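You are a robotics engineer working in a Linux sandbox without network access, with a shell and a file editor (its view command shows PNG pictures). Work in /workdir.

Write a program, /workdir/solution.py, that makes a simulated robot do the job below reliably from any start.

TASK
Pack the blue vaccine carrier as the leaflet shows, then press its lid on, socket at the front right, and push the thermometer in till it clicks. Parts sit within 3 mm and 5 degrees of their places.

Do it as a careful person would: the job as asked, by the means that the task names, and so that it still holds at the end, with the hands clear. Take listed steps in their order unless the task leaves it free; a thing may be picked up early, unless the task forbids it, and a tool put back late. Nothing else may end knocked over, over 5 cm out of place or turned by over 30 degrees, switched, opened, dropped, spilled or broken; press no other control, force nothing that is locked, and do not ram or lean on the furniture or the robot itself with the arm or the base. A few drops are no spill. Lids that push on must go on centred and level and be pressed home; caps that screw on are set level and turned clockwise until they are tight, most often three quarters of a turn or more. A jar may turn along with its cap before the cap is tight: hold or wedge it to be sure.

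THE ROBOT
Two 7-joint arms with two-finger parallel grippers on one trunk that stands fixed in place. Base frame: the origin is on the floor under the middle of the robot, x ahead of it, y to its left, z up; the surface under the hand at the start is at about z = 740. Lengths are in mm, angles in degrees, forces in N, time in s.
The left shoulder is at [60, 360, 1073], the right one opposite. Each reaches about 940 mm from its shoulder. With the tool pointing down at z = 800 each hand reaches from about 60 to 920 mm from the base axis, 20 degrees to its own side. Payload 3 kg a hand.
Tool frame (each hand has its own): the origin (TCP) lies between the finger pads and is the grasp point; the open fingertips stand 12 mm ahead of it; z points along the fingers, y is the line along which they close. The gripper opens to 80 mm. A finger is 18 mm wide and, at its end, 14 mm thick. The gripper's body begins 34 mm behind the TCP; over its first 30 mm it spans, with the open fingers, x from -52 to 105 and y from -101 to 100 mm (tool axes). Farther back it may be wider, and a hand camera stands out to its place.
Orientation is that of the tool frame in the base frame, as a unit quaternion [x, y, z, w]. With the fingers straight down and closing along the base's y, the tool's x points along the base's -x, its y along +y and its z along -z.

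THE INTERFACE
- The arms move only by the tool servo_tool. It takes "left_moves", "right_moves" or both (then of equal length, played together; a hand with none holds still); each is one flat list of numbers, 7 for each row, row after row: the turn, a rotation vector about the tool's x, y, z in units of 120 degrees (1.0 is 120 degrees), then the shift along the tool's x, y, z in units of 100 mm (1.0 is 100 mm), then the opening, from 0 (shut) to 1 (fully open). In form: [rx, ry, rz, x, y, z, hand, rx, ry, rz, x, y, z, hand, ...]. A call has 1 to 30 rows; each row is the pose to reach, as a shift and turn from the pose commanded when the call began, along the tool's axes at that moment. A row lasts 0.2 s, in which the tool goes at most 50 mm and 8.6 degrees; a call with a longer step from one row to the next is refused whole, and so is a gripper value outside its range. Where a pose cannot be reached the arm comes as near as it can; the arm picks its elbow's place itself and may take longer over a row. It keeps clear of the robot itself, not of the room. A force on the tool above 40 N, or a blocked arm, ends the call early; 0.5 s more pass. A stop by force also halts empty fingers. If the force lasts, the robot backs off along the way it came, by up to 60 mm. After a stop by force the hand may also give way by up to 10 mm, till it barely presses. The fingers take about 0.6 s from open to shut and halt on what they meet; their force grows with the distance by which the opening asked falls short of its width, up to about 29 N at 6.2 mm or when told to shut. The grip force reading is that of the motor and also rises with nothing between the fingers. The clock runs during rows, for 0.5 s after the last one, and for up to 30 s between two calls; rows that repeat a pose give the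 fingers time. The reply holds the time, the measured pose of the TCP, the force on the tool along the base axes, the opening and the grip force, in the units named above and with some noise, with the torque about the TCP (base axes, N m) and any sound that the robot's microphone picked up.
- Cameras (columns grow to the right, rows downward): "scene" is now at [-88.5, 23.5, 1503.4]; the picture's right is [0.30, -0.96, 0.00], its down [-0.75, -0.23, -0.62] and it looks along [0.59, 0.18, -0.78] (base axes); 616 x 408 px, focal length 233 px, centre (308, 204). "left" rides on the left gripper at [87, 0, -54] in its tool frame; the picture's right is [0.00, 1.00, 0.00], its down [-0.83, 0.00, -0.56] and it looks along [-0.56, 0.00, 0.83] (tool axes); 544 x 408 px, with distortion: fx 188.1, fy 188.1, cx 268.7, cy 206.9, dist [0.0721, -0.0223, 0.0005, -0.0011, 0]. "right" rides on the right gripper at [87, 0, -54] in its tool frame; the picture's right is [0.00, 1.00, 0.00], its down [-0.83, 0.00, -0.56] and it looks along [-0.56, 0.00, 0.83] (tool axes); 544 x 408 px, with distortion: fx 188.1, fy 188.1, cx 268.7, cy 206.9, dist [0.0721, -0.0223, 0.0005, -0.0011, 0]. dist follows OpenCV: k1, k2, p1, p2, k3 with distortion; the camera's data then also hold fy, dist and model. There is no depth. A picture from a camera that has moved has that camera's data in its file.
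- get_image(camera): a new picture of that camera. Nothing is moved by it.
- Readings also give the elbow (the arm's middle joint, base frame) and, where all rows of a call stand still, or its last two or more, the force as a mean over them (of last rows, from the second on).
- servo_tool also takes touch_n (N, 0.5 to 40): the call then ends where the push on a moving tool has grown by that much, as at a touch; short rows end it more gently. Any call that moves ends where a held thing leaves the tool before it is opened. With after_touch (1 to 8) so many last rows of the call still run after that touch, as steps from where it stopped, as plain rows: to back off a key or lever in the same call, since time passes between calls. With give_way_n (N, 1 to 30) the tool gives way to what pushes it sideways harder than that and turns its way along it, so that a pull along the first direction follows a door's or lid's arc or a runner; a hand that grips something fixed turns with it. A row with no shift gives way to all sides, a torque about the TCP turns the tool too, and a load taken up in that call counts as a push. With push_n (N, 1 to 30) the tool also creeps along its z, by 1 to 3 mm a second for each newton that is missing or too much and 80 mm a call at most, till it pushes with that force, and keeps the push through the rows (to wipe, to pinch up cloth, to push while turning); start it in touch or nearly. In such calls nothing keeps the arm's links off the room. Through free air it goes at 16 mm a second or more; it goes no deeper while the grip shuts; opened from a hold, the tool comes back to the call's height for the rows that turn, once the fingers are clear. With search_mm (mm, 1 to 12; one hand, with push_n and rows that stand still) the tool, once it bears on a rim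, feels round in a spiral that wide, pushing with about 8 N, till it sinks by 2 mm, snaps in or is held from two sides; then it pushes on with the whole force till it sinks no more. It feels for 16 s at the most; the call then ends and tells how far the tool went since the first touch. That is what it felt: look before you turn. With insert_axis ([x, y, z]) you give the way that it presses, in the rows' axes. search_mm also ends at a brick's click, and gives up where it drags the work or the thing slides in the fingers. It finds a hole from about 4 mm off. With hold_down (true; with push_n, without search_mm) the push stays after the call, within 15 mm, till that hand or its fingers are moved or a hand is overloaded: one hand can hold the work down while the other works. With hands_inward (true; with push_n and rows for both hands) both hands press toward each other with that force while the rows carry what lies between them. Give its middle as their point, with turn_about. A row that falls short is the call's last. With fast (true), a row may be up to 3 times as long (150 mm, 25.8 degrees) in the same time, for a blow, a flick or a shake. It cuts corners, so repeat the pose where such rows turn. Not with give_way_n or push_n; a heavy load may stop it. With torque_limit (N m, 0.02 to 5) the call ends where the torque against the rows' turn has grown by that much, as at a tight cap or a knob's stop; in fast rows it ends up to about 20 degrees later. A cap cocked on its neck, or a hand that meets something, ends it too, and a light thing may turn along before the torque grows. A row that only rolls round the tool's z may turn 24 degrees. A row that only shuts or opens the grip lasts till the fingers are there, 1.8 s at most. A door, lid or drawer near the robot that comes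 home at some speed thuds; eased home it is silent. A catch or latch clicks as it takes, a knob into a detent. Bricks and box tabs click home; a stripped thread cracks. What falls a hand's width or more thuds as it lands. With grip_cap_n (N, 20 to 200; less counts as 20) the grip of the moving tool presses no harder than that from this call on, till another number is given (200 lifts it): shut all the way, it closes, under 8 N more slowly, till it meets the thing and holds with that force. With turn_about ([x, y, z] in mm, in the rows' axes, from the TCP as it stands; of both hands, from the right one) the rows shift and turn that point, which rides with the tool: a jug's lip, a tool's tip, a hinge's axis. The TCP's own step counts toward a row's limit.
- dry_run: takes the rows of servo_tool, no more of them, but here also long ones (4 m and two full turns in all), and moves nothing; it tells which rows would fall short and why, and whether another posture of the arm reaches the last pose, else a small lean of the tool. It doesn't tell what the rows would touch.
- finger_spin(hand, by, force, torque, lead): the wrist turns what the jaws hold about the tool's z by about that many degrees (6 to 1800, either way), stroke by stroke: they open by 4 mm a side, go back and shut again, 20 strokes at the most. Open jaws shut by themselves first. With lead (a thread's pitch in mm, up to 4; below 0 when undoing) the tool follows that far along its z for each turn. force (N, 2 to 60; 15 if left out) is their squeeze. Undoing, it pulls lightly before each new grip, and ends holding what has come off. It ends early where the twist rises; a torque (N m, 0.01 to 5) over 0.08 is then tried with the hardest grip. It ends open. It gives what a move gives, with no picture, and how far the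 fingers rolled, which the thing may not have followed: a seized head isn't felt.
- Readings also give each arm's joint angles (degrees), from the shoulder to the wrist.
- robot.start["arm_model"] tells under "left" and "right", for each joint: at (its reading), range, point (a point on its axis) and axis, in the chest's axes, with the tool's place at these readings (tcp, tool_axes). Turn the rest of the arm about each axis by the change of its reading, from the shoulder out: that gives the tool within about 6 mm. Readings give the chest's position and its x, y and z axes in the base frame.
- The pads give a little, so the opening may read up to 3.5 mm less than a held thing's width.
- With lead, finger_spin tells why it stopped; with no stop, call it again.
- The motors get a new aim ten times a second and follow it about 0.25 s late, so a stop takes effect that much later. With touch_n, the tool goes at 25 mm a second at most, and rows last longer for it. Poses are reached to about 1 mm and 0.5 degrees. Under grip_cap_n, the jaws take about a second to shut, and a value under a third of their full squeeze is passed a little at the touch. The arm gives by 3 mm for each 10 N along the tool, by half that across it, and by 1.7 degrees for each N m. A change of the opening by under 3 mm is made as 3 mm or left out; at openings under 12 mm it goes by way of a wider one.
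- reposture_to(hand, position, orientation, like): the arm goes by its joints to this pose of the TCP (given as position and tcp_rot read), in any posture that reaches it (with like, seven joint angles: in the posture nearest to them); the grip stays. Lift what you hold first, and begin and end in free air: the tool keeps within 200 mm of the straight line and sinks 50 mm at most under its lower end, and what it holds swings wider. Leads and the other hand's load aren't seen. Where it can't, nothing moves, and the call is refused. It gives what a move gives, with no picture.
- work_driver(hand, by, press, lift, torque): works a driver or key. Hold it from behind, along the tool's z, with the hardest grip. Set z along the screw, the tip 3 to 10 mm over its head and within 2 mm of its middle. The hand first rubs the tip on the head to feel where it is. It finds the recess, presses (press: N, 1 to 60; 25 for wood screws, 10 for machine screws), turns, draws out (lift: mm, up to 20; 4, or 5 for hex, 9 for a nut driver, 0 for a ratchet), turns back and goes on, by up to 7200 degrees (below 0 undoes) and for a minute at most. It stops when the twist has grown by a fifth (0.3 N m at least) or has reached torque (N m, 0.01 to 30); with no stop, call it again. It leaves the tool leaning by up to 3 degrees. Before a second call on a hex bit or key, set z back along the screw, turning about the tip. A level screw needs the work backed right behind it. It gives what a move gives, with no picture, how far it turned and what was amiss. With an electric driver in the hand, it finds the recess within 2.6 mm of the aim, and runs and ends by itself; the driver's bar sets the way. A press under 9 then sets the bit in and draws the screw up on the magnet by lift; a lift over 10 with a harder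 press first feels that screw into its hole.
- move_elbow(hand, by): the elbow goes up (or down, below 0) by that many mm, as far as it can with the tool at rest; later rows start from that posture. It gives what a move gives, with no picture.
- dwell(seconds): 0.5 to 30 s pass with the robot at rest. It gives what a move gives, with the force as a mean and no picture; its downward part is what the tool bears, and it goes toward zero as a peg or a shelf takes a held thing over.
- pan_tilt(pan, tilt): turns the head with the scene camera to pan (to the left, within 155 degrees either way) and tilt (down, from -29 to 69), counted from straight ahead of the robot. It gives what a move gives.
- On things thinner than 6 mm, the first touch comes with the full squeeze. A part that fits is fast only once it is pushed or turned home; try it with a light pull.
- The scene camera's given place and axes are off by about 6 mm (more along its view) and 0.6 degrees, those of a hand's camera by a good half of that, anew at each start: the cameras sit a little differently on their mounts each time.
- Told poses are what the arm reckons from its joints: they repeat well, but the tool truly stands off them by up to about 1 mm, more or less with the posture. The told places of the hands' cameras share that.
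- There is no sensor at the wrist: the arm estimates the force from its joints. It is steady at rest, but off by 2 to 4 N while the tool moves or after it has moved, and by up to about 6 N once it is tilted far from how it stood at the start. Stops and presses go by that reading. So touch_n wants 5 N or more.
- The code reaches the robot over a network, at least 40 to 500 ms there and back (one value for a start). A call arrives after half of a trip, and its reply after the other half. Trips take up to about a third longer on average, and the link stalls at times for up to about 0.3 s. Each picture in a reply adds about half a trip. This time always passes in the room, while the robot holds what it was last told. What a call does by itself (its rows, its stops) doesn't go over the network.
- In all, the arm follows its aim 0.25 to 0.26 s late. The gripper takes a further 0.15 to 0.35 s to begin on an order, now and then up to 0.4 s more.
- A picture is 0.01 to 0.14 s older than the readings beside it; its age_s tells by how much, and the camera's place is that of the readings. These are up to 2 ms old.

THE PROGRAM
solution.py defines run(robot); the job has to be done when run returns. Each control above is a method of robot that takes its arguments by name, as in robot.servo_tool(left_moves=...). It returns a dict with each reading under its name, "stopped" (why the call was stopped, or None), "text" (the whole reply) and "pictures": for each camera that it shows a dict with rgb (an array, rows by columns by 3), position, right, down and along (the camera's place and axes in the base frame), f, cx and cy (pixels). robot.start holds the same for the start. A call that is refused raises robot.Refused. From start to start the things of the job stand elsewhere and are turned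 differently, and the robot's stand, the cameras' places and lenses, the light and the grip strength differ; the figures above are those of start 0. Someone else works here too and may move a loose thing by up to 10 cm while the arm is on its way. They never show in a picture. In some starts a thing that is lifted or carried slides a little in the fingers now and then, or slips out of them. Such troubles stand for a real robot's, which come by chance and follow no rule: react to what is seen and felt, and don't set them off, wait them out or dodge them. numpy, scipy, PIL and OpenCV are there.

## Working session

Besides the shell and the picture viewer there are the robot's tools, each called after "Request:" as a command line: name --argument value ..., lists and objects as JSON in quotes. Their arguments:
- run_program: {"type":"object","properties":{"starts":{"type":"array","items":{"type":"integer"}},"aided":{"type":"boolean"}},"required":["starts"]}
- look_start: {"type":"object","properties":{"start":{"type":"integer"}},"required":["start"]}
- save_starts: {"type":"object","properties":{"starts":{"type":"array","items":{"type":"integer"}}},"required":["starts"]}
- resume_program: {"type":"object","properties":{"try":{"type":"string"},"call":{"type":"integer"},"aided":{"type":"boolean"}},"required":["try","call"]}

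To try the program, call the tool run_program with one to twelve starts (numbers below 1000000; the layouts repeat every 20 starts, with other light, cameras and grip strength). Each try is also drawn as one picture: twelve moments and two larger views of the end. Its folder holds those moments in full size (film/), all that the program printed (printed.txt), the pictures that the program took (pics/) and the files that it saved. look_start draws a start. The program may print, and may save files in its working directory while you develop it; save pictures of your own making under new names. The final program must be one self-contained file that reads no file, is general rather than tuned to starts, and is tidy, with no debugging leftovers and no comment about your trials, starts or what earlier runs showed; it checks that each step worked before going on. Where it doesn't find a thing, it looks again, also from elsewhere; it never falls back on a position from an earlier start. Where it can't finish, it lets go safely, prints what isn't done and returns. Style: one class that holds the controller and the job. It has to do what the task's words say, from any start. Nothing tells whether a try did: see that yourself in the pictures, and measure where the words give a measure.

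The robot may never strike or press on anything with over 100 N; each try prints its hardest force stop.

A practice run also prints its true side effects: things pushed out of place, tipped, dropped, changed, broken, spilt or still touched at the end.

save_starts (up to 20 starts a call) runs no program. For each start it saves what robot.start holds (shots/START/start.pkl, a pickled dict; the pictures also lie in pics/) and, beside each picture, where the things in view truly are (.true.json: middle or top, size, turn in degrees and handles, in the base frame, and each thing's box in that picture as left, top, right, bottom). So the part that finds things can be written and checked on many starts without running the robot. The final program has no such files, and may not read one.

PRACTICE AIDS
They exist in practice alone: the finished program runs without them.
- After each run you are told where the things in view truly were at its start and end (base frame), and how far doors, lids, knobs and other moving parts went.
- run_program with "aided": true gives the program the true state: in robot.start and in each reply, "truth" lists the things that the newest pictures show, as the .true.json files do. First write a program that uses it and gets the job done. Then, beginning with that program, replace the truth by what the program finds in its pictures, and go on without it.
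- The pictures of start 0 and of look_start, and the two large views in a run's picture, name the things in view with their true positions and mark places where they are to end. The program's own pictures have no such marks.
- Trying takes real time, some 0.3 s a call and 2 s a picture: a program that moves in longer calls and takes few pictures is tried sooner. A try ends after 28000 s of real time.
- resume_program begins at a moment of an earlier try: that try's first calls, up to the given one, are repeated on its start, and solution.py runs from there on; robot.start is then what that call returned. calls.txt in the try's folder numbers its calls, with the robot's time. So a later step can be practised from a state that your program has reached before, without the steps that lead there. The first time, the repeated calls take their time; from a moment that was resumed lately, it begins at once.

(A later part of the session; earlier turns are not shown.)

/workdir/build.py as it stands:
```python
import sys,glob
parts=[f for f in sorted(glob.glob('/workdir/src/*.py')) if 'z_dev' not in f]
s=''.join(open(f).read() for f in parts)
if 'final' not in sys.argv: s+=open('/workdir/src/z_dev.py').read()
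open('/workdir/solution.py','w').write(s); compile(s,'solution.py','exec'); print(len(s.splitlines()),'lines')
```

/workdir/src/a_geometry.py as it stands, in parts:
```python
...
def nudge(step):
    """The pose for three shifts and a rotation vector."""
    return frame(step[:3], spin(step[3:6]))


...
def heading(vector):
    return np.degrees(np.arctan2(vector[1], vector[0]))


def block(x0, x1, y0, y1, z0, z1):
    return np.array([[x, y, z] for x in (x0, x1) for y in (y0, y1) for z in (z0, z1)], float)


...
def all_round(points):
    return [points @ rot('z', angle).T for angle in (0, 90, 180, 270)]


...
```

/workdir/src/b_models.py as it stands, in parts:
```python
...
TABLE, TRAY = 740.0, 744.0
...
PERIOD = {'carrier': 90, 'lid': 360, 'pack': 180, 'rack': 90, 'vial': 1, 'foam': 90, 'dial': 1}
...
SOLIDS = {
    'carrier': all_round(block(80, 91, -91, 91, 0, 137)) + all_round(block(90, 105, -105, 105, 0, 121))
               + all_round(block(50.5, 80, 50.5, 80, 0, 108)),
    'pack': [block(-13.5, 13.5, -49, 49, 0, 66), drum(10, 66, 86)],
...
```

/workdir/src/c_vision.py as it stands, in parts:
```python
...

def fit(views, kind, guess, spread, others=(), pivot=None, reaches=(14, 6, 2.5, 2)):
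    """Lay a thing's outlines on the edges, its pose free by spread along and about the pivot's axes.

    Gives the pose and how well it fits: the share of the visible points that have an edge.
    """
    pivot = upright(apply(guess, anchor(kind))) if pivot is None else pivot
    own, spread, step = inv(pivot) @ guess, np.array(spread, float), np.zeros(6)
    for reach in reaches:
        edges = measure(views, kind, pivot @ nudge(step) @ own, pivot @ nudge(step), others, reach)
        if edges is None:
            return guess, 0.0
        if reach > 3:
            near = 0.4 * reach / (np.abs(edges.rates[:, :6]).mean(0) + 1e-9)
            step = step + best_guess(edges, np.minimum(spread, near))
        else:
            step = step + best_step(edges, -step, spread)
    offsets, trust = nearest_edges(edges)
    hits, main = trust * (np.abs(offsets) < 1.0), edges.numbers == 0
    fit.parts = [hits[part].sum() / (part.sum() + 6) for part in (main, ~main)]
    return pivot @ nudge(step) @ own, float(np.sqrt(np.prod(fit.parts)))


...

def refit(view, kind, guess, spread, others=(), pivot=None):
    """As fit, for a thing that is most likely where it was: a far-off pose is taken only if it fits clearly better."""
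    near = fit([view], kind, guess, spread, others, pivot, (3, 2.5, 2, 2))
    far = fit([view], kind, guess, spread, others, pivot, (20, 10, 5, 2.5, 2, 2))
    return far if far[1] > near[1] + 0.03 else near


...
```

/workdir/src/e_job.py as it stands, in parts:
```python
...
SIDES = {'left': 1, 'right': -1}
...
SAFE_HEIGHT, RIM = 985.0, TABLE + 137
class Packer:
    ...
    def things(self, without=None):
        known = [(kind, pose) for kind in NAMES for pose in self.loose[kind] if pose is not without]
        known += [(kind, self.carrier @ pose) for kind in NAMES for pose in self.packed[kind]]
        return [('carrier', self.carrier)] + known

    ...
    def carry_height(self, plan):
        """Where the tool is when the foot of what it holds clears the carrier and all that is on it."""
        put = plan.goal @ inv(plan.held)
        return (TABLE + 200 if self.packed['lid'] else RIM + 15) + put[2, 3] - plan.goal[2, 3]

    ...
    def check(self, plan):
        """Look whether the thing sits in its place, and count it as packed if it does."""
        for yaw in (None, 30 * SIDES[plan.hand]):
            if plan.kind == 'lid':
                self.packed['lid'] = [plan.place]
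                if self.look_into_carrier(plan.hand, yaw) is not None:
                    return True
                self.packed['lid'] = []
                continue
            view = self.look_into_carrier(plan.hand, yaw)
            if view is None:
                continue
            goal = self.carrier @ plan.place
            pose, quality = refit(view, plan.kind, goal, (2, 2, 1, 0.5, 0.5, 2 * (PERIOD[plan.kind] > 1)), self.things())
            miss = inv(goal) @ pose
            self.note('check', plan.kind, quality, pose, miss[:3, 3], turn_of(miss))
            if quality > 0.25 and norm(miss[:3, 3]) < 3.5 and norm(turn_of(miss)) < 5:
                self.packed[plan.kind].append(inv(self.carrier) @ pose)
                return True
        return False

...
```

View /workdir/pics/m.png

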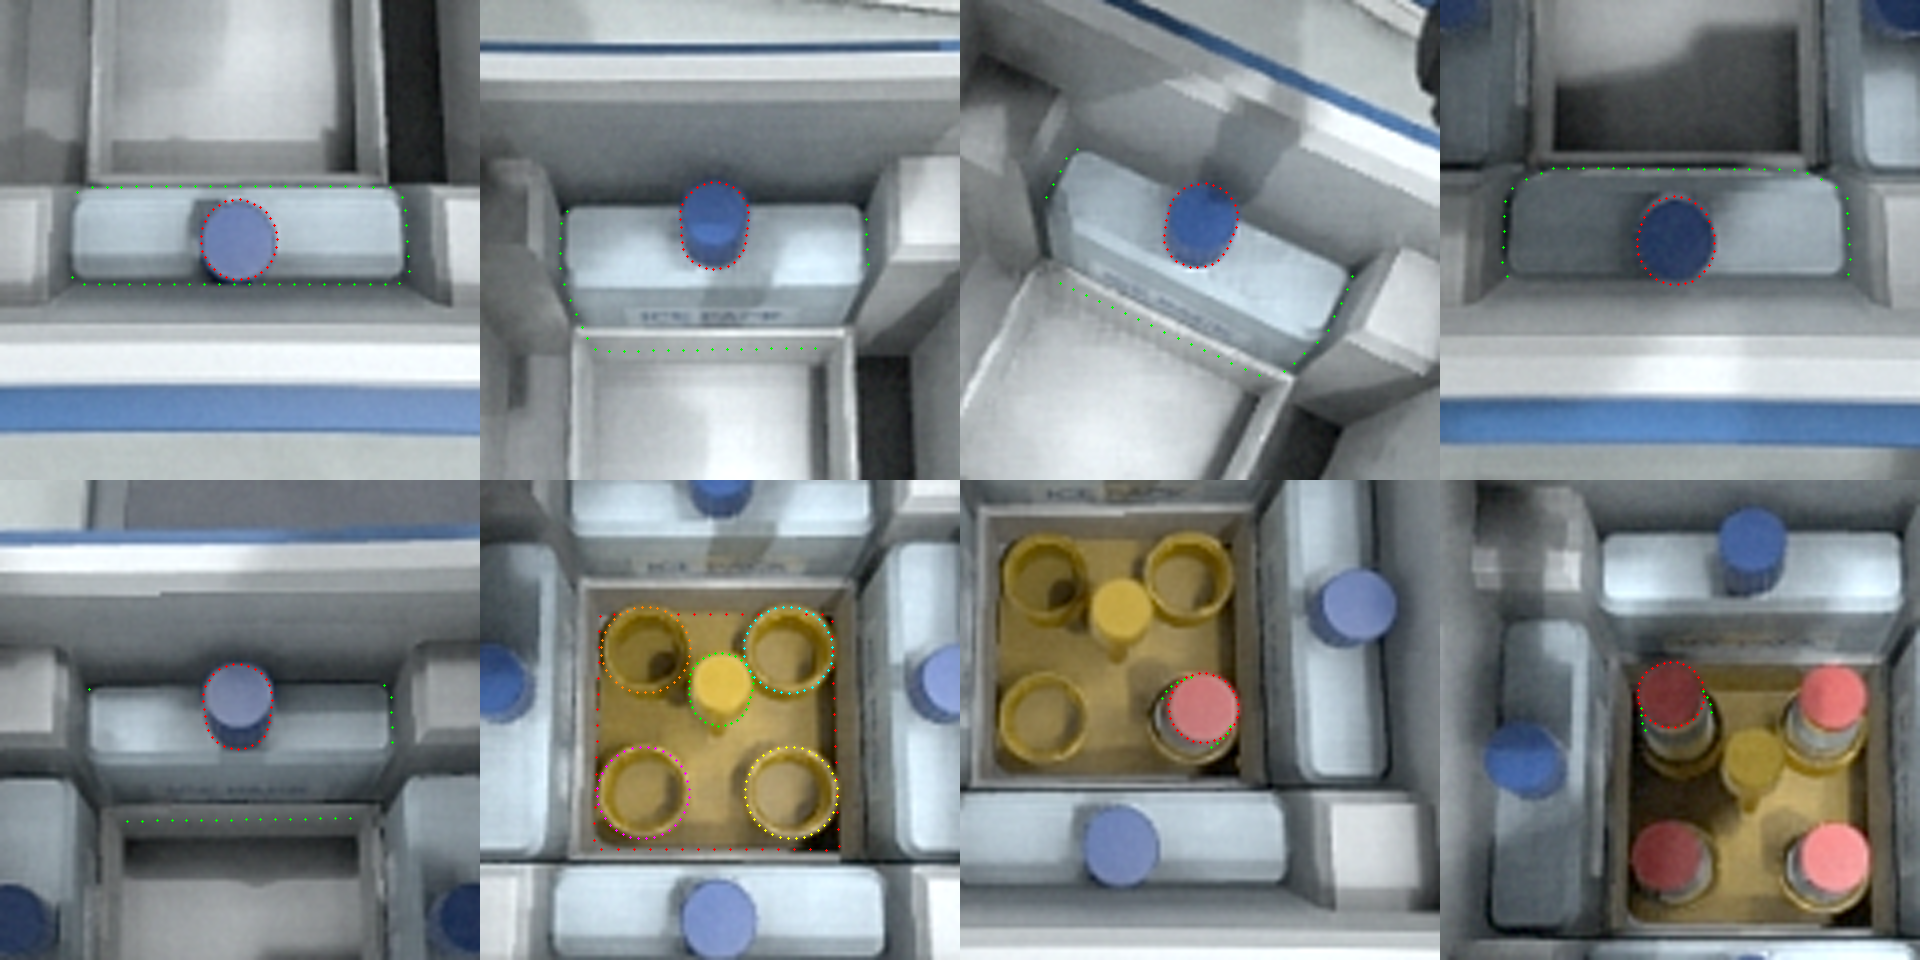

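```bash
cd /workdir && python3 - <<'EOF'
s=open('src/c_vision.py').read()
s=s.replace("""def fit(views, kind, guess, spread, others=(), pivot=None, reaches=(14, 6, 2.5, 2)):
    \"\"\"Lay a thing's outlines on the edges, its pose free by spread along and about the pivot's axes.

    Gives the pose and how well it fits: the share of the visible points that have an edge.
    \"\"\"""","""def fit(views, kind, guess, spread, others=(), pivot=None, reaches=(14, 6, 2.5, 2), stress=0.5):
    \"\"\"Lay a thing's outlines on the edges, its pose free by spread along and about the pivot's axes.

    Gives the pose and how well it fits: the share of the visible points that have an edge, as a geometric mean
    of the first outline (weighted by stress) and all the others.
    \"\"\"""")
s=s.replace("return pivot @ nudge(step) @ own, float(np.sqrt(np.prod(fit.parts)))","return pivot @ nudge(step) @ own, float(fit.parts[0] ** stress * fit.parts[1] ** (1 - stress))")
s=s.replace("def refit(view, kind, guess, spread, others=(), pivot=None):","def refit(view, kind, guess, spread, others=(), pivot=None, stress=0.5):")
s=s.replace("(3, 2.5, 2, 2))\n    far","(3, 2.5, 2, 2), stress)\n    far").replace("(20, 10, 5, 2.5, 2, 2))","(20, 10, 5, 2.5, 2, 2), stress)")
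open('src/c_vision.py','w').write(s)
s=open('src/b_models.py').read()
s=s.replace("""'carrier': all_round(block(80, 91, -91, 91, 0, 137)) + all_round(block(90, 105, -105, 105, 0, 121))
               + all_round(block(50.5, 80, 50.5, 80, 0, 108)),""","""'carrier': all_round(block(80.5, 92, -92, 92, 0, 137)) + all_round(block(90, 105, -105, 105, 0, 121))
               + all_round(block(50.5, 80, 50.5, 80, 0, 108)) + all_round(block(48, 50, -50, 50, 0, 54)),""")
open('src/b_models.py','w').write(s)
s=open('src/e_job.py').read()
s=s.replace("""        return (TABLE + 200 if self.packed['lid'] else RIM + 15) + put[2, 3] - plan.goal[2, 3]""",
"""        return max((TABLE + 200 if self.packed['lid'] else RIM + 15) + put[2, 3] - plan.goal[2, 3], RIM + 75)""")
s=s.replace("for yaw in (None, 30 * SIDES[plan.hand]):","for yaw in (None, heading(self.carrier[:3, 3] - self.shoulder[plan.hand]) - 25 * SIDES[plan.hand]):")
s=s.replace("""pose, quality = refit(view, plan.kind, goal, (2, 2, 1, 0.5, 0.5, 2 * (PERIOD[plan.kind] > 1)), self.things())""",
"""pose, quality = refit(view, plan.kind, goal, (2, 2, 1, 0.5, 0.5, 2 * (PERIOD[plan.kind] > 1)), self.things(),
                                  stress=0.3 if plan.kind == 'rack' else 0.9)""")
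open('src/e_job.py','w').write(s)
EOF
python3 build.py
```

```text
1036 lines
```

Request:
run_program --starts '[6,7,8,9,10,11]' --aided true

```text
start 6: the program ran to its end; ended at 925 s after 540 calls; force stops 0; side effects: none; picture: runs/009_start6/film.png
truly, at the start (base frame, mm): insulated carrier middle [499.0, 83.0, 808.0], turned -89.0 degrees; ice pack middle [342.0, 479.0, 787.0], turned -95.0 degrees; ice pack middle [330.0, 340.0, 787.0], turned -95.0 degrees; ice pack middle [420.0, 284.0, 787.0], turned -5.0 degrees; ice pack middle [547.0, 273.0, 787.0], turned -5.0 degrees; vial rack middle [378.0, -113.0, 785.0], turned -94.0 degrees; vaccine vial middle [414.0, -226.0, 771.0], turned -94.0 degrees; vaccine vial middle [496.0, -308.0, 771.0], turned -175.0 degrees; vaccine vial middle [373.0, -187.0, 771.0], turned -111.0 degrees; vaccine vial middle [386.0, -271.0, 771.0], turned -137.0 degrees; foam pad middle [532.0, -160.0, 760.0], turned -94.0 degrees; carrier lid middle [505.0, 426.0, 776.0], turned -95.0 degrees; dial thermometer middle [569.0, -286.0, 758.0], turned 117.0 degrees; vaccine carrier leaflet middle [865.0, 215.0, 873.0], turned -94.0 degrees; vial tray middle [466.0, -205.0, 750.0], turned -94.0 degrees
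truly, at the end (base frame, mm): insulated carrier middle [499.0, 83.0, 808.0], turned -89.0 degrees; ice pack middle [565.0, 83.0, 803.0], turned 91.0 degrees; ice pack middle [500.0, 18.0, 803.0], turned 1.0 degrees; ice pack middle [498.0, 148.0, 803.0], turned 1.0 degrees; vial rack middle [499.0, 82.0, 801.0], turned -89.0 degrees; vaccine vial middle [486.0, 58.0, 797.0], turned -92.0 degrees; vaccine vial middle [501.0, -308.0, 771.0], turned -172.0 degrees; vaccine vial middle [375.0, -186.0, 771.0], turned -103.0 degrees; vaccine vial middle [386.0, -270.0, 771.0], turned -138.0 degrees; foam pad middle [532.0, -160.0, 760.0], turned -94.0 degrees; carrier lid middle [505.0, 426.0, 776.0], turned -95.0 degrees; dial thermometer middle [569.0, -286.0, 758.0], turned 117.0 degrees; ice pack tray middle [457.0, 394.0, 746.0], turned -95.0 degrees; vial tray middle [466.0, -205.0, 750.0], turned -94.0 degrees
Not done: vial, vial, vial, vial, foam pad, lid, thermometer
clock 925.0 pictures 166 cpu 28

start 7: the program ran to its end; ended at 144 s after 77 calls; force stops 0; side effects: none; picture: runs/009_start7/film.png
truly, at the start (base frame, mm): insulated carrier middle [632.0, 190.0, 808.0], turned -90.0 degrees; ice pack middle [471.0, 595.0, 787.0], turned -87.0 degrees; ice pack middle [479.0, 455.0, 787.0], turned -87.0 degrees; ice pack middle [576.0, 413.0, 787.0], turned 3.0 degrees; ice pack middle [703.0, 420.0, 787.0], turned 3.0 degrees; vial rack middle [521.0, -29.0, 785.0], turned 176.0 degrees; vaccine vial middle [579.0, -162.0, 771.0], turned -149.0 degrees; vaccine vial middle [464.0, -162.0, 771.0], turned 63.0 degrees; vaccine vial middle [516.0, -127.0, 771.0], turned -17.0 degrees; vaccine vial middle [501.0, -219.0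, 771.0], turned 157.0 degrees; foam pad middle [683.0, -44.0, 760.0], turned -87.0 degrees; carrier lid middle [640.0, 566.0, 776.0], turned -87.0 degrees; dial thermometer middle [673.0, -173.0, 758.0], turned 15.0 degrees; ice pack tray middle [597.0, 527.0, 746.0], turned -87.0 degrees; vial tray middle [608.0, -90.0, 750.0], turned -90.0 degrees
truly, at the end (base frame, mm): insulated carrier middle [632.0, 190.0, 808.0], turned -90.0 degrees; ice pack middle [471.0, 595.0, 787.0], turned -87.0 degrees; ice pack middle [479.0, 455.0, 787.0], turned -87.0 degrees; ice pack middle [576.0, 413.0, 787.0], turned 3.0 degrees; ice pack middle [703.0, 420.0, 787.0], turned 3.0 degrees; vial rack middle [521.0, -29.0, 785.0], turned 176.0 degrees; vaccine vial middle [579.0, -162.0, 771.0], turned -149.0 degrees; vaccine vial middle [464.0, -162.0, 771.0], turned 63.0 degrees; vaccine vial middle [516.0, -127.0, 771.0], turned -17.0 degrees; vaccine vial middle [501.0, -219.0, 771.0], turned 157.0 degrees; foam pad middle [683.0, -44.0, 760.0], turned -87.0 degrees; carrier lid middle [640.0, 566.0, 776.0], turned -87.0 degrees; dial thermometer middle [673.0, -173.0, 758.0], turned 15.0 degrees; ice pack tray middle [597.0, 527.0, 746.0], turned -87.0 degrees
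Not done: ice pack, ice pack, ice pack, ice pack, vial rack, vial, vial, vial, vial, foam pad, lid, thermometer
clock 143.5 pictures 33 cpu 4

start 8: the program ran to its end; ended at 769 s after 468 calls; force stops 2, the hardest at 40 N; side effects: none; picture: runs/009_start8/film.png
truly, at the start (base frame, mm): insulated carrier middle [461.0, 48.0, 808.0], turned -85.0 degrees; ice pack middle [337.0, 425.0, 787.0], turned -89.0 degrees; ice pack middle [339.0, 285.0, 787.0], turned -89.0 degrees; ice pack middle [433.0, 238.0, 787.0], turned 1.0 degrees; ice pack middle [561.0, 240.0, 787.0], turned 1.0 degrees; vial rack middle [367.0, -150.0, 785.0], turned -94.0 degrees; vaccine vial middle [480.0, -353.0, 771.0], turned 59.0 degrees; vaccine vial middle [380.0, -328.0, 771.0], turned 24.0 degrees; vaccine vial middle [426.0, -310.0, 771.0], turned 166.0 degrees; vaccine vial middle [388.0, -234.0, 771.0], turned 63.0 degrees; foam pad middle [521.0, -197.0, 760.0], turned -94.0 degrees; carrier lid middle [505.0, 388.0, 776.0], turned -89.0 degrees; dial thermometer middle [532.0, -354.0, 760.0], turned -94.0 degrees; vial tray middle [455.0, -242.0, 750.0], turned -94.0 degrees
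truly, at the end (base frame, mm): insulated carrier middle [461.0, 48.0, 808.0], turned -85.0 degrees; ice pack middle [396.0, 43.0, 803.0], turned -85.0 degrees; ice pack middle [526.0, 54.0, 803.0], turned -85.0 degrees; ice pack middle [466.0, -17.0, 803.0], turned 4.0 degrees; ice pack middle [456.0, 114.0, 803.0], turned 5.0 degrees; vial rack middle [462.0, 48.0, 801.0], turned -85.0 degrees; vaccine vial middle [490.0, 24.0, 792.0], turned 59.0 degrees; vaccine vial middle [434.0, 71.0, 792.0], turned 30.0 degrees; vaccine vial middle [486.0, 75.0, 792.0], turned 173.0 degrees; vaccine vial middle [438.0, 19.0, 792.0], turned 68.0 degrees; foam pad middle [503.0, -206.0, 760.0], turned -59.0 degrees; carrier lid middle [505.0, 388.0, 776.0], turned -89.0 degrees; dial thermometer middle [532.0, -354.0, 760.0], turned -94.0 degrees; ice pack tray middle [460.0, 352.0, 746.0], turned -89.0 degrees; vial tray middle [455.0, -242.0, 750.0], turned -94.0 degrees
Not done: foam pad, lid, thermometer
clock 768.6 pictures 119 cpu 20

start 9: the program ran to its end; ended at 162 s after 77 calls; force stops 0; side effects: none; picture: runs/009_start9/film.png
truly, at the start (base frame, mm): insulated carrier middle [607.0, 219.0, 808.0], turned -89.0 degrees; ice pack middle [486.0, 591.0, 787.0], turned -86.0 degrees; ice pack middle [485.0, 440.0, 787.0], turned 107.0 degrees; ice pack middle [593.0, 411.0, 787.0], turned 4.0 degrees; ice pack middle [721.0, 420.0, 787.0], turned 4.0 degrees; vial rack middle [550.0, -7.0, 785.0], turned -96.0 degrees; vaccine vial middle [638.0, -159.0, 771.0], turned 24.0 degrees; vaccine vial middle [574.0, -167.0, 771.0], turned -102.0 degrees; vaccine vial middle [569.0, -100.0, 771.0], turned -22.0 degrees; vaccine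 vial middle [513.0, -126.0, 771.0], turned -129.0 degrees; foam pad middle [703.0, -58.0, 760.0], turned -96.0 degrees; carrier lid middle [655.0, 565.0, 776.0], turned -86.0 degrees; dial thermometer middle [684.0, -195.0, 758.0], turned -94.0 degrees; vial tray middle [636.0, -101.0, 750.0], turned -96.0 degrees; ice pack tray middle [613.0, 525.0, 746.0], turned -86.0 degrees
truly, at the end (base frame, mm): insulated carrier middle [607.0, 219.0, 808.0], turned -89.0 degrees; ice pack middle [486.0, 591.0, 787.0], turned -86.0 degrees; ice pack middle [485.0, 440.0, 787.0], turned 107.0 degrees; ice pack middle [593.0, 411.0, 787.0], turned 4.0 degrees; ice pack middle [721.0, 420.0, 787.0], turned 4.0 degrees; vial rack middle [550.0, -7.0, 785.0], turned -96.0 degrees; vaccine vial middle [638.0, -159.0, 771.0], turned 24.0 degrees; vaccine vial middle [574.0, -167.0, 771.0], turned -102.0 degrees; vaccine vial middle [569.0, -100.0, 771.0], turned -22.0 degrees; vaccine vial middle [513.0, -126.0, 771.0], turned -129.0 degrees; foam pad middle [703.0, -58.0, 760.0], turned -96.0 degrees; carrier lid middle [655.0, 565.0, 776.0], turned -86.0 degrees; dial thermometer middle [684.0, -195.0, 758.0], turned -94.0 degrees; ice pack tray middle [613.0, 525.0, 746.0], turned -86.0 degrees
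Not done: ice pack, ice pack, ice pack, ice pack, vial rack, vial, vial, vial, vial, foam pad, lid, thermometer
clock 161.8 pictures 33 cpu 3

start 10: the program ran to its end; ended at 647 s after 306 calls; force stops 0; side effects: none; picture: runs/009_start10/film.png
truly, at the start (base frame, mm): insulated carrier middle [601.0, 161.0, 808.0], turned -90.0 degrees; ice pack middle [449.0, 510.0, 787.0], turned -88.0 degrees; ice pack middle [455.0, 370.0, 787.0], turned -88.0 degrees; ice pack middle [551.0, 326.0, 787.0], turned 2.0 degrees; ice pack middle [679.0, 331.0, 787.0], turned 2.0 degrees; vial rack middle [457.0, -54.0, 785.0], turned -84.0 degrees; vaccine vial middle [451.0, -256.0, 771.0], turned -149.0 degrees; vaccine vial middle [554.0, -227.0, 771.0], turned -89.0 degrees; vaccine vial middle [597.0, -219.0, 771.0], turned -4.0 degrees; vaccine vial middle [455.0, -163.0, 771.0], turned 123.0 degrees; foam pad middle [625.0, -108.0, 760.0], turned 8.0 degrees; carrier lid middle [618.0, 478.0, 776.0], turned -88.0 degrees; dial thermometer middle [656.0, -224.0, 760.0], turned -84.0 degrees; vial tray middle [561.0, -129.0, 750.0], turned -84.0 degrees; ice pack tray middle [574.0, 440.0, 746.0], turned -88.0 degrees
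truly, at the end (base frame, mm): insulated carrier middle [601.0, 161.0, 808.0], turned -90.0 degrees; carrier lid middle [601.0, 161.0, 897.0], turned -90.0 degrees; dial thermometer middle [656.0, -224.0, 760.0], turned -84.0 degrees; ice pack tray middle [574.0, 440.0, 746.0], turned -88.0 degrees
Not done: thermometer
clock 646.5 pictures 89 cpu 32

start 11: the program ran to its end; ended at 928 s after 466 calls; force stops 2, the hardest at 40 N; side effects: none; picture: runs/009_start11/film.png
truly, at the start (base frame, mm): insulated carrier middle [484.0, 140.0, 808.0], turned -90.0 degrees; ice pack middle [327.0, 569.0, 787.0], turned 81.0 degrees; ice pack middle [281.0, 434.0, 787.0], turned -105.0 degrees; ice pack middle [359.0, 363.0, 787.0], turned -15.0 degrees; ice pack middle [482.0, 330.0, 787.0], turned -15.0 degrees; vial rack middle [313.0, -55.0, 785.0], turned -90.0 degrees; vaccine vial middle [349.0, -155.0, 771.0], turned -81.0 degrees; vaccine vial middle [408.0, -198.0, 771.0], turned -3.0 degrees; vaccine vial middle [550.0, -237.0, 771.0], turned 78.0 degrees; vaccine vial middle [266.0, -133.0, 771.0], turned 29.0 degrees; foam pad middle [470.0, -90.0, 760.0], turned -90.0 degrees; carrier lid middle [468.0, 488.0, 776.0], turned -105.0 degrees; dial thermometer middle [502.0, -212.0, 758.0], turned -90.0 degrees; vial tray middle [408.0, -140.0, 750.0], turned -90.0 degrees; ice pack tray middle [415.0, 465.0, 746.0], turned -105.0 degrees; vaccine carrier leaflet middle [783.0, 182.0, 873.0], turned -100.0 degrees
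truly, at the end (base frame, mm): insulated carrier middle [484.0, 140.0, 808.0], turned -89.0 degrees; ice pack middle [549.0, 140.0, 803.0], turned 90.0 degrees; ice pack middle [418.0, 139.0, 803.0], turned -89.0 degrees; ice pack middle [486.0, 76.0, 803.0], turned 0.0 degrees; ice pack middle [484.0, 205.0, 803.0], turned 1.0 degrees; vial rack middle [485.0, 141.0, 801.0], turned -90.0 degrees; vaccine vial middle [458.0, 167.0, 792.0], turned -75.0 degrees; vaccine vial middle [458.0, 114.0, 792.0], turned -1.0 degrees; vaccine vial middle [510.0, 115.0, 792.0], turned 82.0 degrees; vaccine vial middle [510.0, 167.0, 792.0], turned 25.0 degrees; foam pad middle [480.0, -71.0, 760.0], turned -90.0 degrees; carrier lid middle [468.0, 488.0, 776.0], turned -105.0 degrees; dial thermometer middle [503.0, -211.0, 758.0], turned -90.0 degrees; ice pack tray middle [415.0, 465.0, 746.0], turned -105.0 degrees
Not done: foam pad, lid, thermometer
clock 928.0 pictures 115 cpu 22
```

```bash
cd /workdir; for s in 7 9; do echo == $s; cat runs/009_start$s/log.txt | cut -c1-200; done; echo == 10; tail -32 runs/009_start10/log.txt | cut -c1-200
```

```text
== 7
[4] p1 carrier? 0.6 [631.1 189.6]
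[19] p6 calibrated left 0.63 [ 0.9  2.4 -0.9] [0.3 0.1 0.2]
[40] p11 calibrated right 0.0 [-1.4 -1.1  0.5] [ 0.2 -0.1 -0. ]
[48] p12 carrier? 0.6 [631.6 190.8]
[62] p17 calibrated left 0.64 [ 0.8  2.2 -1.1] [0.3 0.1 0. ]
[83] p22 calibrated right 0.0 [-0.9 -0.8  0.3] [ 0.3 -0.2  0. ]
[91] p23 carrier? 0.59 [632.1 191. ]
[105] p28 calibrated left 0.61 [ 0.8  2.9 -2.5] [0.3 0.1 0.3]
[131] p33 calibrated right 0.0 [-1.  -0.9  0.2] [ 0.2 -0.1  0. ]
== 9
[5] p1 carrier? 0.61 [605.1 216.8]
[22] p6 calibrated left 0.6 [ 0.7  0.5 -1.3] [-0.1  0.2  0.1]
[46] p11 calibrated right 0.0 [ 1.9  0.2 -1.6] [ 0.1  0.  -0.1]
[55] p12 carrier? 0.62 [605.8 218.6]
[72] p17 calibrated left 0.6 [ 1.3  0.9 -2.4] [-0.1  0.1  0.2]
[95] p22 calibrated right 0.0 [ 2.   0.5 -2. ] [ 0.   0.  -0.1]
[104] p23 carrier? 0.65 [606.5 218.9]
[121] p28 calibrated left 0.6 [ 1.3  0.9 -2.9] [-0.1  0.1  0.2]
[149] p33 calibrated right 0.0 [ 1.5  1.4 -3.3] [ 0.1  0.1 -0.1]
== 10
[503] p67 search dial [(([ 675., -224.]), 41, 0.58), (([357., -43.]), 41, 0.33), (([288.,   8.]), 41, 0.27)]
[503] p67 plan dial right 0.95 0 True [ 674.6 -224.5  744.9]
[510] p68 above dial 0.23 err[ 2.9 -1.9 -5.4] yaw 0.0 tilt 41/0
[510] p68 not taken None
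[521] p70 search dial [(([ 674., -224.]), 41, 0.58), (([357., -44.]), 41, 0.33), (([285.,   4.]), 41, 0.31)]
[521] p70 plan dial right 0.95 0 True [ 674.2 -224.3  744.9]
[528] p71 above dial 0.27 err[ 1.5 -2.5 -4.9] yaw 0.0 tilt 41/0
[528] p71 not taken None
[538] p73 search dial [(([ 673., -221.]), 41, 0.52), (([316.,   3.]), 41, 0.3), (([ 321., -182.]), 41, 0.27)]
[538] p73 plan dial right 1.07 0 True [ 673.2 -220.8  745.3]
[546] p74 above dial 0.25 err[ 0.3 -1.1 -3.9] yaw 0.0 tilt 41/0
[546] p74 not taken None
[557] p76 search dial [(([ 674., -224.]), 41, 0.57), (([363., -34.]), 41, 0.29), (([320.,  -0.]), 41, 0.27)]
[557] p76 plan dial right 0.96 0 True [ 674.1 -224.3  745.2]
[564] p77 above dial 0.25 err[ 0.4 -2.5 -4.9] yaw 0.0 tilt 41/0
[564] p77 not taken None
[574] p79 search dial [(([ 674., -229.]), 41, 0.59), (([280.,   5.]), 41, 0.33), (([356., -42.]), 41, 0.31)]
[574] p79 plan dial right 1.05 0 True [ 673.9 -229.1  744.6]
[582] p80 above dial 0.31 err[ 1.5 -2.6 -5.1] yaw 0.0 tilt 41/0
[582] p80 not taken None
[593] p82 search dial [(([ 674., -229.]), 41, 0.56), (([280.,   4.]), 41, 0.35), (([356., -45.]), 41, 0.32)]
[593] p82 plan dial right 1.06 0 True [ 673.7 -229.1  745. ]
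[600] p83 above dial 0.34 err[ 1.6 -2.9 -4.9] yaw 0.0 tilt 41/0
[600] p83 not taken None
[611] p85 search dial [(([ 674., -225.]), 41, 0.56), (([ 799., -420.]), 41, 0.29), (([284.,  -0.]), 41, 0.29)]
[611] p85 plan dial right 0.95 0 True [ 674.4 -224.6  744.7]
[618] p86 above dial 0.25 err[ 2.6 -2.8 -5.5] yaw 0.0 tilt 41/0
[618] p86 not taken None
[629] p88 search dial [(([ 674., -229.]), 41, 0.58), (([365., -22.]), 41, 0.36), (([286.,  -1.]), 41, 0.29)]
[629] p88 plan dial right 1.06 0 True [ 673.9 -229.2  744.9]
[636] p89 above dial 0.31 err[ 1.9 -2.7 -5.1] yaw 0.0 tilt 41/0
[636] p89 not taken None
```

```bash
cd /workdir && echo == 6; grep -n "rack" runs/009_start6/log.txt | cut -c1-200 | head; sed -n '/check rack/,$p' runs/009_start6/log.txt | cut -c1-200 | head -60
```

```text
== 6
48:[182] p31 search rack [(([ 377., -112.]), 0, 0.58), (([ 345., -111.]), 0, 0.26), (([ 409., -114.]), 0, 0.25)]
52:[182] p31 plan rack right 0.8 2.5 True [ 376.8 -112.1  742.8]
53:[189] p32 above rack 0.66 err[-0.5  0.6 -1.6] yaw -0.4 tilt 0/0
54:[192] p33 close rack 0.68 err[ 0.   0.7 -1.1] yaw -0.7 tilt 1/0 [-1.5  0.2 -0.8]
56:[200] p34 held rack 0.6 err[ 0.1  0.5 -0.9] yaw 0.6 tilt 1/1 [-0.5 -0.2  0.2] [ 0.3 -0.1 -0.5]
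61:[213] p35 check rack 0.49 err[-0.2  0.9 -1. ] yaw -0.1 tilt 0/0 [-0.4  0.8  0.2] [ 0.1 -0.  -0.2]
[213] p35 check rack 0.49 err[-0.2  0.9 -1. ] yaw -0.1 tilt 0/0 [-0.4  0.8  0.2] [ 0.1 -0.  -0.2]
[220] p35 plan vial right 5.39 21.5 True [ 413.3 -225.7  742.9]
[225] p36 above vial 0.68 err[ 0.5 -0.  -1.1] yaw 0.0 tilt 0/0
[228] p37 close vial 0.74 err[ 0.5  0.4 -0.7] yaw 0.0 tilt 1/0 [ 0.5 -0.9 -0.2]
[230] p37 gripped 19.7
[235] p38 held vial 0.57 err[-1.2  0.6 -0.9] yaw 0.0 tilt 1/1 [ 1.2 -0.9 -0.4] [ 0.8  0.8 -0. ]
[235] p38 follow carrier 0.63 [ 0.1 -0.5 -0.6]
[242] p38 lowered 1.22 None
[242] p38 let go True None
[247] p39 follow carrier 0.84 [-0.8  0.2  0.1]
[247] p39 check vial 0.06 err[-12.6  -1.1 -10.7] yaw 0.0 tilt 0/31 [-1.9  0.4 -0. ] [ 0.  0. -0.]
[250] p40 follow carrier 0.83 [ 0.6 -0.7 -0.2]
[250] p40 check vial 0.0 err[ -8.6  -2.4 -10.9] yaw 0.0 tilt 0/31 [ 1.4 -0.3 -0. ] [-0. -0. -0.]
[256] p42 search vial [(([ 386., -271.]), 0, 0.71), (([ 373., -187.]), 0, 0.67), (([ 496., -308.]), 0, 0.58), (([745.,  54.]), 0, 0.2), (([478., -65.]), 0, 0.15), (([607., -43.]), 0, 0.14)]
[261] p44 search vial [(([ 372., -188.]), 0, 0.66), (([ 496., -307.]), 0, 0.66), (([ 384., -271.]), 0, 0.64), (([460., -48.]), 0, 0.12), (([516., -53.]), 0, 0.12), (([391., -78.]), 0, 0.11)]
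[266] p46 search vial [(([ 493., -304.]), 0, 0.75), (([ 384., -269.]), 0, 0.69), (([ 372., -186.]), 0, 0.68), (([391., 132.]), 0, 0.21), (([426., 241.]), 0, 0.13), (([374., 181.]), 0, 0.13)]
[276] p48 search vial [(([554., 357.]), 0, 0.24), (([562., 437.]), 0, 0.24), (([565., 484.]), 0, 0.22), (([528., 357.]), 0, 0.17), (([551., 407.]), 0, 0.17), (([588., 348.]), 0, 0.1)]
[281] p50 search vial [(([549., 484.]), 0, 0.21), (([489., 475.]), 0, 0.17), (([544., 394.]), 0, 0.17), (([559., 354.]), 0, 0.16), (([542., 365.]), 0, 0.14), (([584., 367.]), 0, 0.14)]
[286] p52 search vial [(([ 372., -185.]), 0, 0.77), (([393., 138.]), 0, 0.24), (([538., 344.]), 0, 0.19), (([486., 365.]), 0, 0.18), (([549., 432.]), 0, 0.12), (([564., 210.]), 0, 0.06)]
[290] p52 plan vial right 5.39 21.5 True [ 492.9 -304.5  744.4]
[294] p53 above vial 0.59 err[-0.4  0.5  0.2] yaw 0.0 tilt 0/0
[297] p54 close vial 0.64 err[ 0.4  0.5 -0.7] yaw 0.0 tilt 1/0 [-1.  -0.8  0.4]
[299] p54 gripped 19.7
[304] p55 held vial 0.57 err[-1.1 -0.1 -0.8] yaw 0.0 tilt 1/1 [ 1.4 -0.8 -0.4] [0.7 1.  0. ]
[304] p55 follow carrier 0.59 [-0.2  0.7  0.1]
[310] p55 lowered 29.12 stopped in row 19 (right hand): the force on the tool change
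[313] p56 held vial 0.58 err[-1.   0.1  0. ] yaw 0.0 tilt 1/1 [ 0.2 -0.  -0.3] [-0.  -0.1 -0. ]
[313] p56 follow carrier 0.56 [0.4 0.1 0.1]
[319] p56 lowered 29.38 stopped in row 19 (right hand): the force on the tool change
[322] p57 held vial 0.59 err[-2.1  0.5  0.1] yaw 0.0 tilt 0/0 [ 0.2  0.  -0.2] [-0.  -0.1 -0. ]
[322] p57 follow carrier 0.59 [-0.2 -0.1 -0.3]
[327] p57 lowered 29.44 stopped in row 19 (right hand): the force on the tool change
[332] p58 held vial 0.56 err[-1.5  0.5  0.1] yaw 0.0 tilt 0/1 [0.2 0.  0. ] [0.1 0.1 0. ]
[342] p58 lowered 0.58 None
[342] p58 let go True None
[349] p60 search vial [(([ 373., -187.]), 0, 0.67), (([ 385., -271.]), 0, 0.66), (([ 498., -308.]), 0, 0.61), (([611., -32.]), 0, 0.2), (([478., -65.]), 0, 0.13), (([443., -65.]), 0, 0.11)]
[354] p62 search vial [(([ 385., -272.]), 0, 0.65), (([ 372., -188.]), 0, 0.65), (([ 498., -308.]), 0, 0.64), (([359., -53.]), 0, 0.15), (([366., -32.]), 0, 0.13), (([539., -57.]), 0, 0.11)]
[359] p64 search vial [(([ 384., -269.]), 0, 0.73), (([ 495., -305.]), 0, 0.71), (([ 372., -186.]), 0, 0.69), (([394.,  18.]), 0, 0.21), (([391., 132.]), 0, 0.18), (([373., 182.]), 0, 0.14)]
[369] p66 search vial [(([565., 484.]), 0, 0.23), (([554., 358.]), 0, 0.22), (([559., 413.]), 0, 0.19), (([489., 384.]), 0, 0.17), (([529., 357.]), 0, 0.17), (([553., 443.]), 0, 0.14)]
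[374] p68 search vial [(([559., 354.]), 0, 0.19), (([536., 486.]), 0, 0.18), (([546., 450.]), 0, 0.16), (([546., 420.]), 0, 0.16), (([542., 365.]), 0, 0.15), (([570., 471.]), 0, 0.14)]
[379] p70 search vial [(([ 372., -185.]), 0, 0.76), (([391., 138.]), 0, 0.26), (([538., 344.]), 0, 0.19), (([550., 433.]), 0, 0.14), (([556., 192.]), 0, 0.07), (([580., 325.]), 0, 0.06)]
[383] p70 plan vial right 5.39 21.5 True [ 495.  -304.6  744.5]
[387] p71 above vial 0.59 err[-0.2  0.2  0.4] yaw 0.0 tilt 0/0
[390] p72 close vial 0.63 err[ 0.7  0.4 -0.9] yaw 0.0 tilt 0/0 [-1.  -0.7  1.1]
[393] p72 gripped 19.5
[399] p73 held vial 0.56 err[-0.8  0.4 -0.5] yaw 0.0 tilt 1/0 [ 0.9  0.3 -0.5] [-0.4  0.5 -0. ]
[399] p73 follow carrier 0.6 [ 0.2 -0.2  0.2]
[404] p73 lowered 28.51 stopped in row 19 (right hand): the force on the tool change
[407] p74 held vial 0.57 err[-0.5  0.4 -0.7] yaw 0.0 tilt 0/0 [ 0.3  0.1 -0.1] [-0.   0.1  0. ]
[407] p74 follow carrier 0.61 [ 0.1  0.3 -0.3]
[413] p74 lowered 27.73 stopped in row 19 (right hand): the force on the tool change
[416] p75 held vial 0.56 err[-1.   0.4 -0.7] yaw 0.0 tilt 4/5 [-3.9  0.2  0.1] [-0.2 -3.7  0. ]
[416] p75 follow carrier 0.65 [-0.2 -0.   0.2]
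[422] p75 lowered 22.66 stopped in row 20 (right hand): the force on the tool change
[427] p76 held vial 0.51 err[ 0.2  0.4 -0.6] yaw 0.0 tilt 1/3 [-1.3 -0.2 -0. ] [ 0.2 -1.2 -0. ]
[436] p76 lowered 0.15 None
[436] p76 let go True None
[444] p78 search vial [(([ 373., -187.]), 0, 0.69), (([ 386., -271.]), 0, 0.62), (([ 499., -308.]), 0, 0.61), (([611., -33.]), 0, 0.17), (([747.,  55.]), 0, 0.16), (([469., -65.]), 0, 0.13)]
[449] p80 search vial [(([ 500., -308.]), 0, 0.66), (([ 385., -272.]), 0, 0.65), (([ 372., -188.]), 0, 0.61), (([359., -55.]), 0, 0.12), (([442., -48.]), 0, 0.1), (([475., -78.]), 0, 0.09)]
[454] p82 search vial [(([ 384., -269.]), 0, 0.71), (([ 496., -304.]), 0, 0.7), (([ 372., -186.]), 0, 0.68), (([394.,  20.]), 0, 0.23), (([392., 130.]), 0, 0.23), (([371., 177.]), 0, 0.14)]
```

```bash
cd /workdir && for s in 8 11; do echo == $s; grep -v "search\|follow" runs/009_start$s/log.txt | sed -n '/plan foam/,$p' | cut -c1-230 | head -48; done; python3 show.py 009_start7 7 8 9 10 11 009_start6 39
```

```text
== 8
[338] p57 plan foam right 0.14 0 True [ 521.5 -198.4  744.3]
[341] p58 above foam 0.75 err[ 0.2 -0.  -0.1] yaw -0.8 tilt 0/0
[344] p59 close foam 0.55 err[ 0.3 -0.  -0.3] yaw -0.7 tilt 0/0 [ 0.3 -0.4  0.1]
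[346] p59 gripped 17.1
[351] p60 held foam 0.52 err[ 0.2 -0.2  0.5] yaw -2.6 tilt 1/0 [-0.2  0.   1.4] [-0.  -0.1 -0.8]
[355] p60 lowered 27.39 stopped in row 12 (right hand): the force on the tool change
[358] p61 held foam 0.56 err[ 2.3  0.9 -0.7] yaw -4.1 tilt 1/0 [-1.6  0.   0.7] [-0.  -0.5 -0.4]
[362] p61 lowered 23.99 stopped in row 13 (right hand): the force on the tool change
[364] p62 held foam 0.45 err[ 3.3  0.6 -1.5] yaw -4.6 tilt 2/2 [ 1.7 -0.1 -1.9] [ 0.1  2.  -0. ]
   [369] EVENT None stopped in row 12 (right hand): the force on the tool passed its limit at 40 N (the readings are from after the stop); the commanded pose is now the m [461.0, 48.7, 902.5]
[369] p62 lowered 26.82 stopped in row 12 (right hand): the force on the tool passed
[373] p63 held foam 0.52 err[ 2.3 -0.4 -1.3] yaw -4.4 tilt 1/1 [ 0.9  0.1 -0.4] [-0.1  0.3 -0.2]
[384] p63 lowered -0.4 None
[384] p63 let go True None
[392] p65 plan foam right 0.07 0 True [ 519.  -197.7  743.9]
[395] p66 above foam 0.61 err[ 0.5  0.4 -0.3] yaw -0.7 tilt 0/0
[398] p67 close foam 0.51 err[0.2 0.3 0.1] yaw -0.6 tilt 0/0 [-0.8  0.1 -0.3]
[400] p67 gripped 15.7
[405] p68 held foam 0.55 err[-0.6  0.8 -0.1] yaw -2.9 tilt 0/0 [0.2 0.1 0.2] [-0.1  0.  -0.7]
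[409] p68 lowered 28.46 stopped in row 12 (right hand): the force on the tool change
[411] p69 held foam 0.54 err[ 1.4  0.2 -0.4] yaw -5.1 tilt 0/0 [-1.7  0.   0.7] [-0.  -0.3 -0.4]
[416] p69 lowered 27.56 stopped in row 12 (right hand): the force on the tool change
[418] p70 held foam 0.52 err[ 1.7  0.  -0.5] yaw -4.1 tilt 0/0 [ 0.1 -0.2 -0.5] [ 0.2  0.2 -0.4]
[422] p70 lowered 26.13 stopped in row 13 (right hand): the force on the tool change
[426] p71 held foam 0.54 err[ 2.2  0.5 -1. ] yaw -4.6 tilt 1/0 [ 1.2  0.1 -0.8] [-0.1  0.7 -0.1]
[437] p71 lowered 0.31 None
[437] p71 let go True None
[445] p73 plan foam right 0.06 0 True [ 516.9 -197.4  743.9]
[448] p74 above foam 0.67 err[ 0.4  0.3 -0.4] yaw -0.2 tilt 0/0
[451] p75 close foam 0.58 err[0.2 0.3 0.2] yaw -0.2 tilt 0/0 [-0.   0.3 -0.3]
[453] p75 gripped 16.0
[458] p76 held foam 0.58 err[0.2 0.3 0.5] yaw -4.4 tilt 0/0 [-0.3 -0.2  0.7] [ 0.2 -0.  -1. ]
[462] p76 lowered 28.67 stopped in row 12 (right hand): the force on the tool change
[465] p77 held foam 0.51 err[ 2.6  0.7 -0.5] yaw -5.0 tilt 0/0 [-1.6 -0.   0.7] [ 0.  -0.1 -0.4]
[469] p77 lowered 24.44 stopped in row 13 (right hand): the force on the tool change
[471] p78 held foam 0.47 err[ 2.1  0.3 -1.2] yaw -4.2 tilt 2/2 [ 1.9 -0.1 -1.1] [ 0.1  1.9 -0.3]
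[476] p78 lowered 27.01 stopped in row 12 (right hand): the force on the tool change
[480] p79 held foam 0.48 err[ 2.2  0.3 -0.3] yaw -4.5 tilt 1/0 [ 0.7  0.1 -0.4] [-0.1  0.1  0. ]
[490] p79 lowered -0.14 None
[490] p79 let go True None
[498] p81 plan foam right 0.13 0 True [ 515.7 -198.1  744.2]
[502] p82 above foam 0.68 err[ 0.5 -0.2 -0.3] yaw -0.8 tilt 0/0
[505] p83 close foam 0.67 err[ 0.3 -0.3  0.1] yaw -0.8 tilt 0/0 [ 0.2  0.4 -0.2]
[507] p83 gripped 15.1
[512] p84 held foam 0.53 err[ 0.3  0.2 -0.1] yaw -3.6 tilt 1/0 [-0.1  0.   2. ] [-0.   0.3 -0.9]
[516] p84 lowered 28.71 stopped in row 12 (right hand): the force on the tool change
[518] p85 held foam 0.54 err[ 1.8  0.8 -0.7] yaw -5.1 tilt 1/0 [-0.6  0.   0.4] [ 0.  -0.2 -0.5]
[523] p85 lowered 27.99 stopped in row 12 (right hand): the force on the tool change
== 11
[393] p52 plan foam right 0.01 0 True [469.4 -90.4 743.2]
[397] p53 above foam 0.8 err[ 0.6 -0.  -2.3] yaw -0.1 tilt 0/0
[402] p54 close foam 0.58 err[ 0.8 -0.2 -2.3] yaw -0.1 tilt 0/0 [ 0.  -0.3  0.7]
[404] p54 gripped 14.4
[410] p55 held foam 0.5 err[-0.8 -0.5 -1. ] yaw -3.3 tilt 0/0 [1.1 0.1 2.3] [-0.1  0.1 -1.5]
[415] p55 lowered 28.93 stopped in row 12 (right hand): the force on the tool change
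[418] p56 held foam 0.22 err[-1.2 -0.5 -2.6] yaw -4.5 tilt 0/0 [ 0.3 -0.   1. ] [-0.  -0.1 -0.8]
[424] p56 lowered 24.16 stopped in row 13 (right hand): the force on the tool change
[426] p57 held foam 0.09 err[-3.7 -0.2 -5.2] yaw -4.5 tilt 0/3 [0. 0. 0.] [ 0. -0. -0.]
[432] p57 lowered 21.25 stopped in row 13 (right hand): the force on the tool change
[436] p58 held foam 0.13 err[-4.8  0.1 -4.6] yaw -3.9 tilt 1/5 [0. 0. 0.] [ 0. -0. -0.]
[448] p58 lowered 0.27 None
[448] p58 let go True None
[457] p60 plan foam right 0.07 0 True [474.8 -90.1 742.4]
[462] p61 above foam 0.68 err[ 0.9  0.4 -2.5] yaw -0.1 tilt 0/0
[466] p62 close foam 0.6 err[ 0.   0.  -2.8] yaw -0.2 tilt 0/0 [-0.7 -0.3  0.8]
[468] p62 gripped 13.4
[474] p63 held foam 0.53 err[ 0.7 16.7 -1.7] yaw -0.6 tilt 1/0 [-0.8  0.1 -0.1] [-0.1  0.6  0.9]
[479] p63 lowered 27.05 stopped in row 13 (right hand): the force on the tool change
[482] p64 held foam 0.56 err[-0.3 15.8 -2.8] yaw 3.7 tilt 2/1 [3.7 0.3 0.3] [-0.3  1.3  0.9]
[488] p64 lowered 27.51 stopped in row 13 (right hand): the force on the tool change
[491] p65 held foam 0.58 err[-1.  15.3 -2.7] yaw 4.0 tilt 0/0 [ 0.4 -0.  -0.4] [0.  0.2 0.7]
[496] p65 lowered 27.77 stopped in row 12 (right hand): the force on the tool change
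[500] p66 held foam 0.55 err[-2.4 15.  -2.5] yaw 3.5 tilt 1/0 [-0.3  0.   0.3] [-0.  -0.3  0.3]
[513] p66 lowered 0.06 None
[513] p66 let go True None
[522] p68 plan foam right 0.01 0 True [475.5 -94.8 742.5]
[527] p69 above foam 0.73 err[ 0.4 -0.6 -2.3] yaw 0.2 tilt 0/0
[531] p70 close foam 0.51 err[ 1.2 -0.7 -3.5] yaw 0.3 tilt 0/0 [-0.5 -0.   1.2]
[534] p70 gripped 13.4
[539] p71 held foam 0.59 err[ -0.3 -17.   -1.1] yaw -1.0 tilt 0/0 [ 2.4  0.2 -1.4] [-0.1  0.2 -1.3]
[545] p71 lowered 27.92 stopped in row 13 (right hand): the force on the tool change
[548] p72 held foam 0.5 err[ -1.5 -15.8  -1.7] yaw -3.7 tilt 1/1 [ 3.  -0.2  0. ] [ 0.2  0.8 -0.8]
[553] p72 lowered 26.98 stopped in row 13 (right hand): the force on the tool change
[556] p73 held foam 0.55 err[ -1.2 -16.5  -2.1] yaw -3.9 tilt 1/0 [-0.4  0.1  0.3] [-0.1 -0.1 -0.5]
[561] p73 lowered 26.77 stopped in row 13 (right hand): the force on the tool change
[566] p74 held foam 0.33 err[ -2.4 -16.3  -0.6] yaw -4.1 tilt 1/0 [ 2.4 -0.1  5.2] [-0.3 -0.3 -4.6]
[578] p74 lowered 2.43 None
[578] p74 let go True None
[587] p76 plan foam right 0.07 0 True [479.2 -89.7 742.4]
[592] p77 above foam 0.7 err[-0.1  0.1 -2.2] yaw 0.0 tilt 0/0
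[597] p78 close foam 0.65 err[ 0.5  0.2 -2.7] yaw -0.2 tilt 0/0 [-0.5 -0.4  1.1]
[599] p78 gripped 14.4
[604] p79 held foam 0.59 err[ 0.3 -0.3 -1.6] yaw -1.2 tilt 0/0 [ 0.3  0.1 -0.3] [-0.1  0.2 -1.1]
[610] p79 lowered 28.83 stopped in row 12 (right hand): the force on the tool change
[613] p80 held foam 0.52 err[ 1.2  0.1 -2.4] yaw -4.5 tilt 0/0 [-0.7 -0.   0.7] [ 0.   0.3 -1.1]
[618] p80 lowered 28.11 stopped in row 13 (right hand): the force on the tool change
[621] p81 held foam 0.52 err[ 1.4 -0.1 -2.5] yaw -3.5 tilt 1/0 [-0.  -0.1 -0.1] [ 0.1  0.6 -1. ]
```

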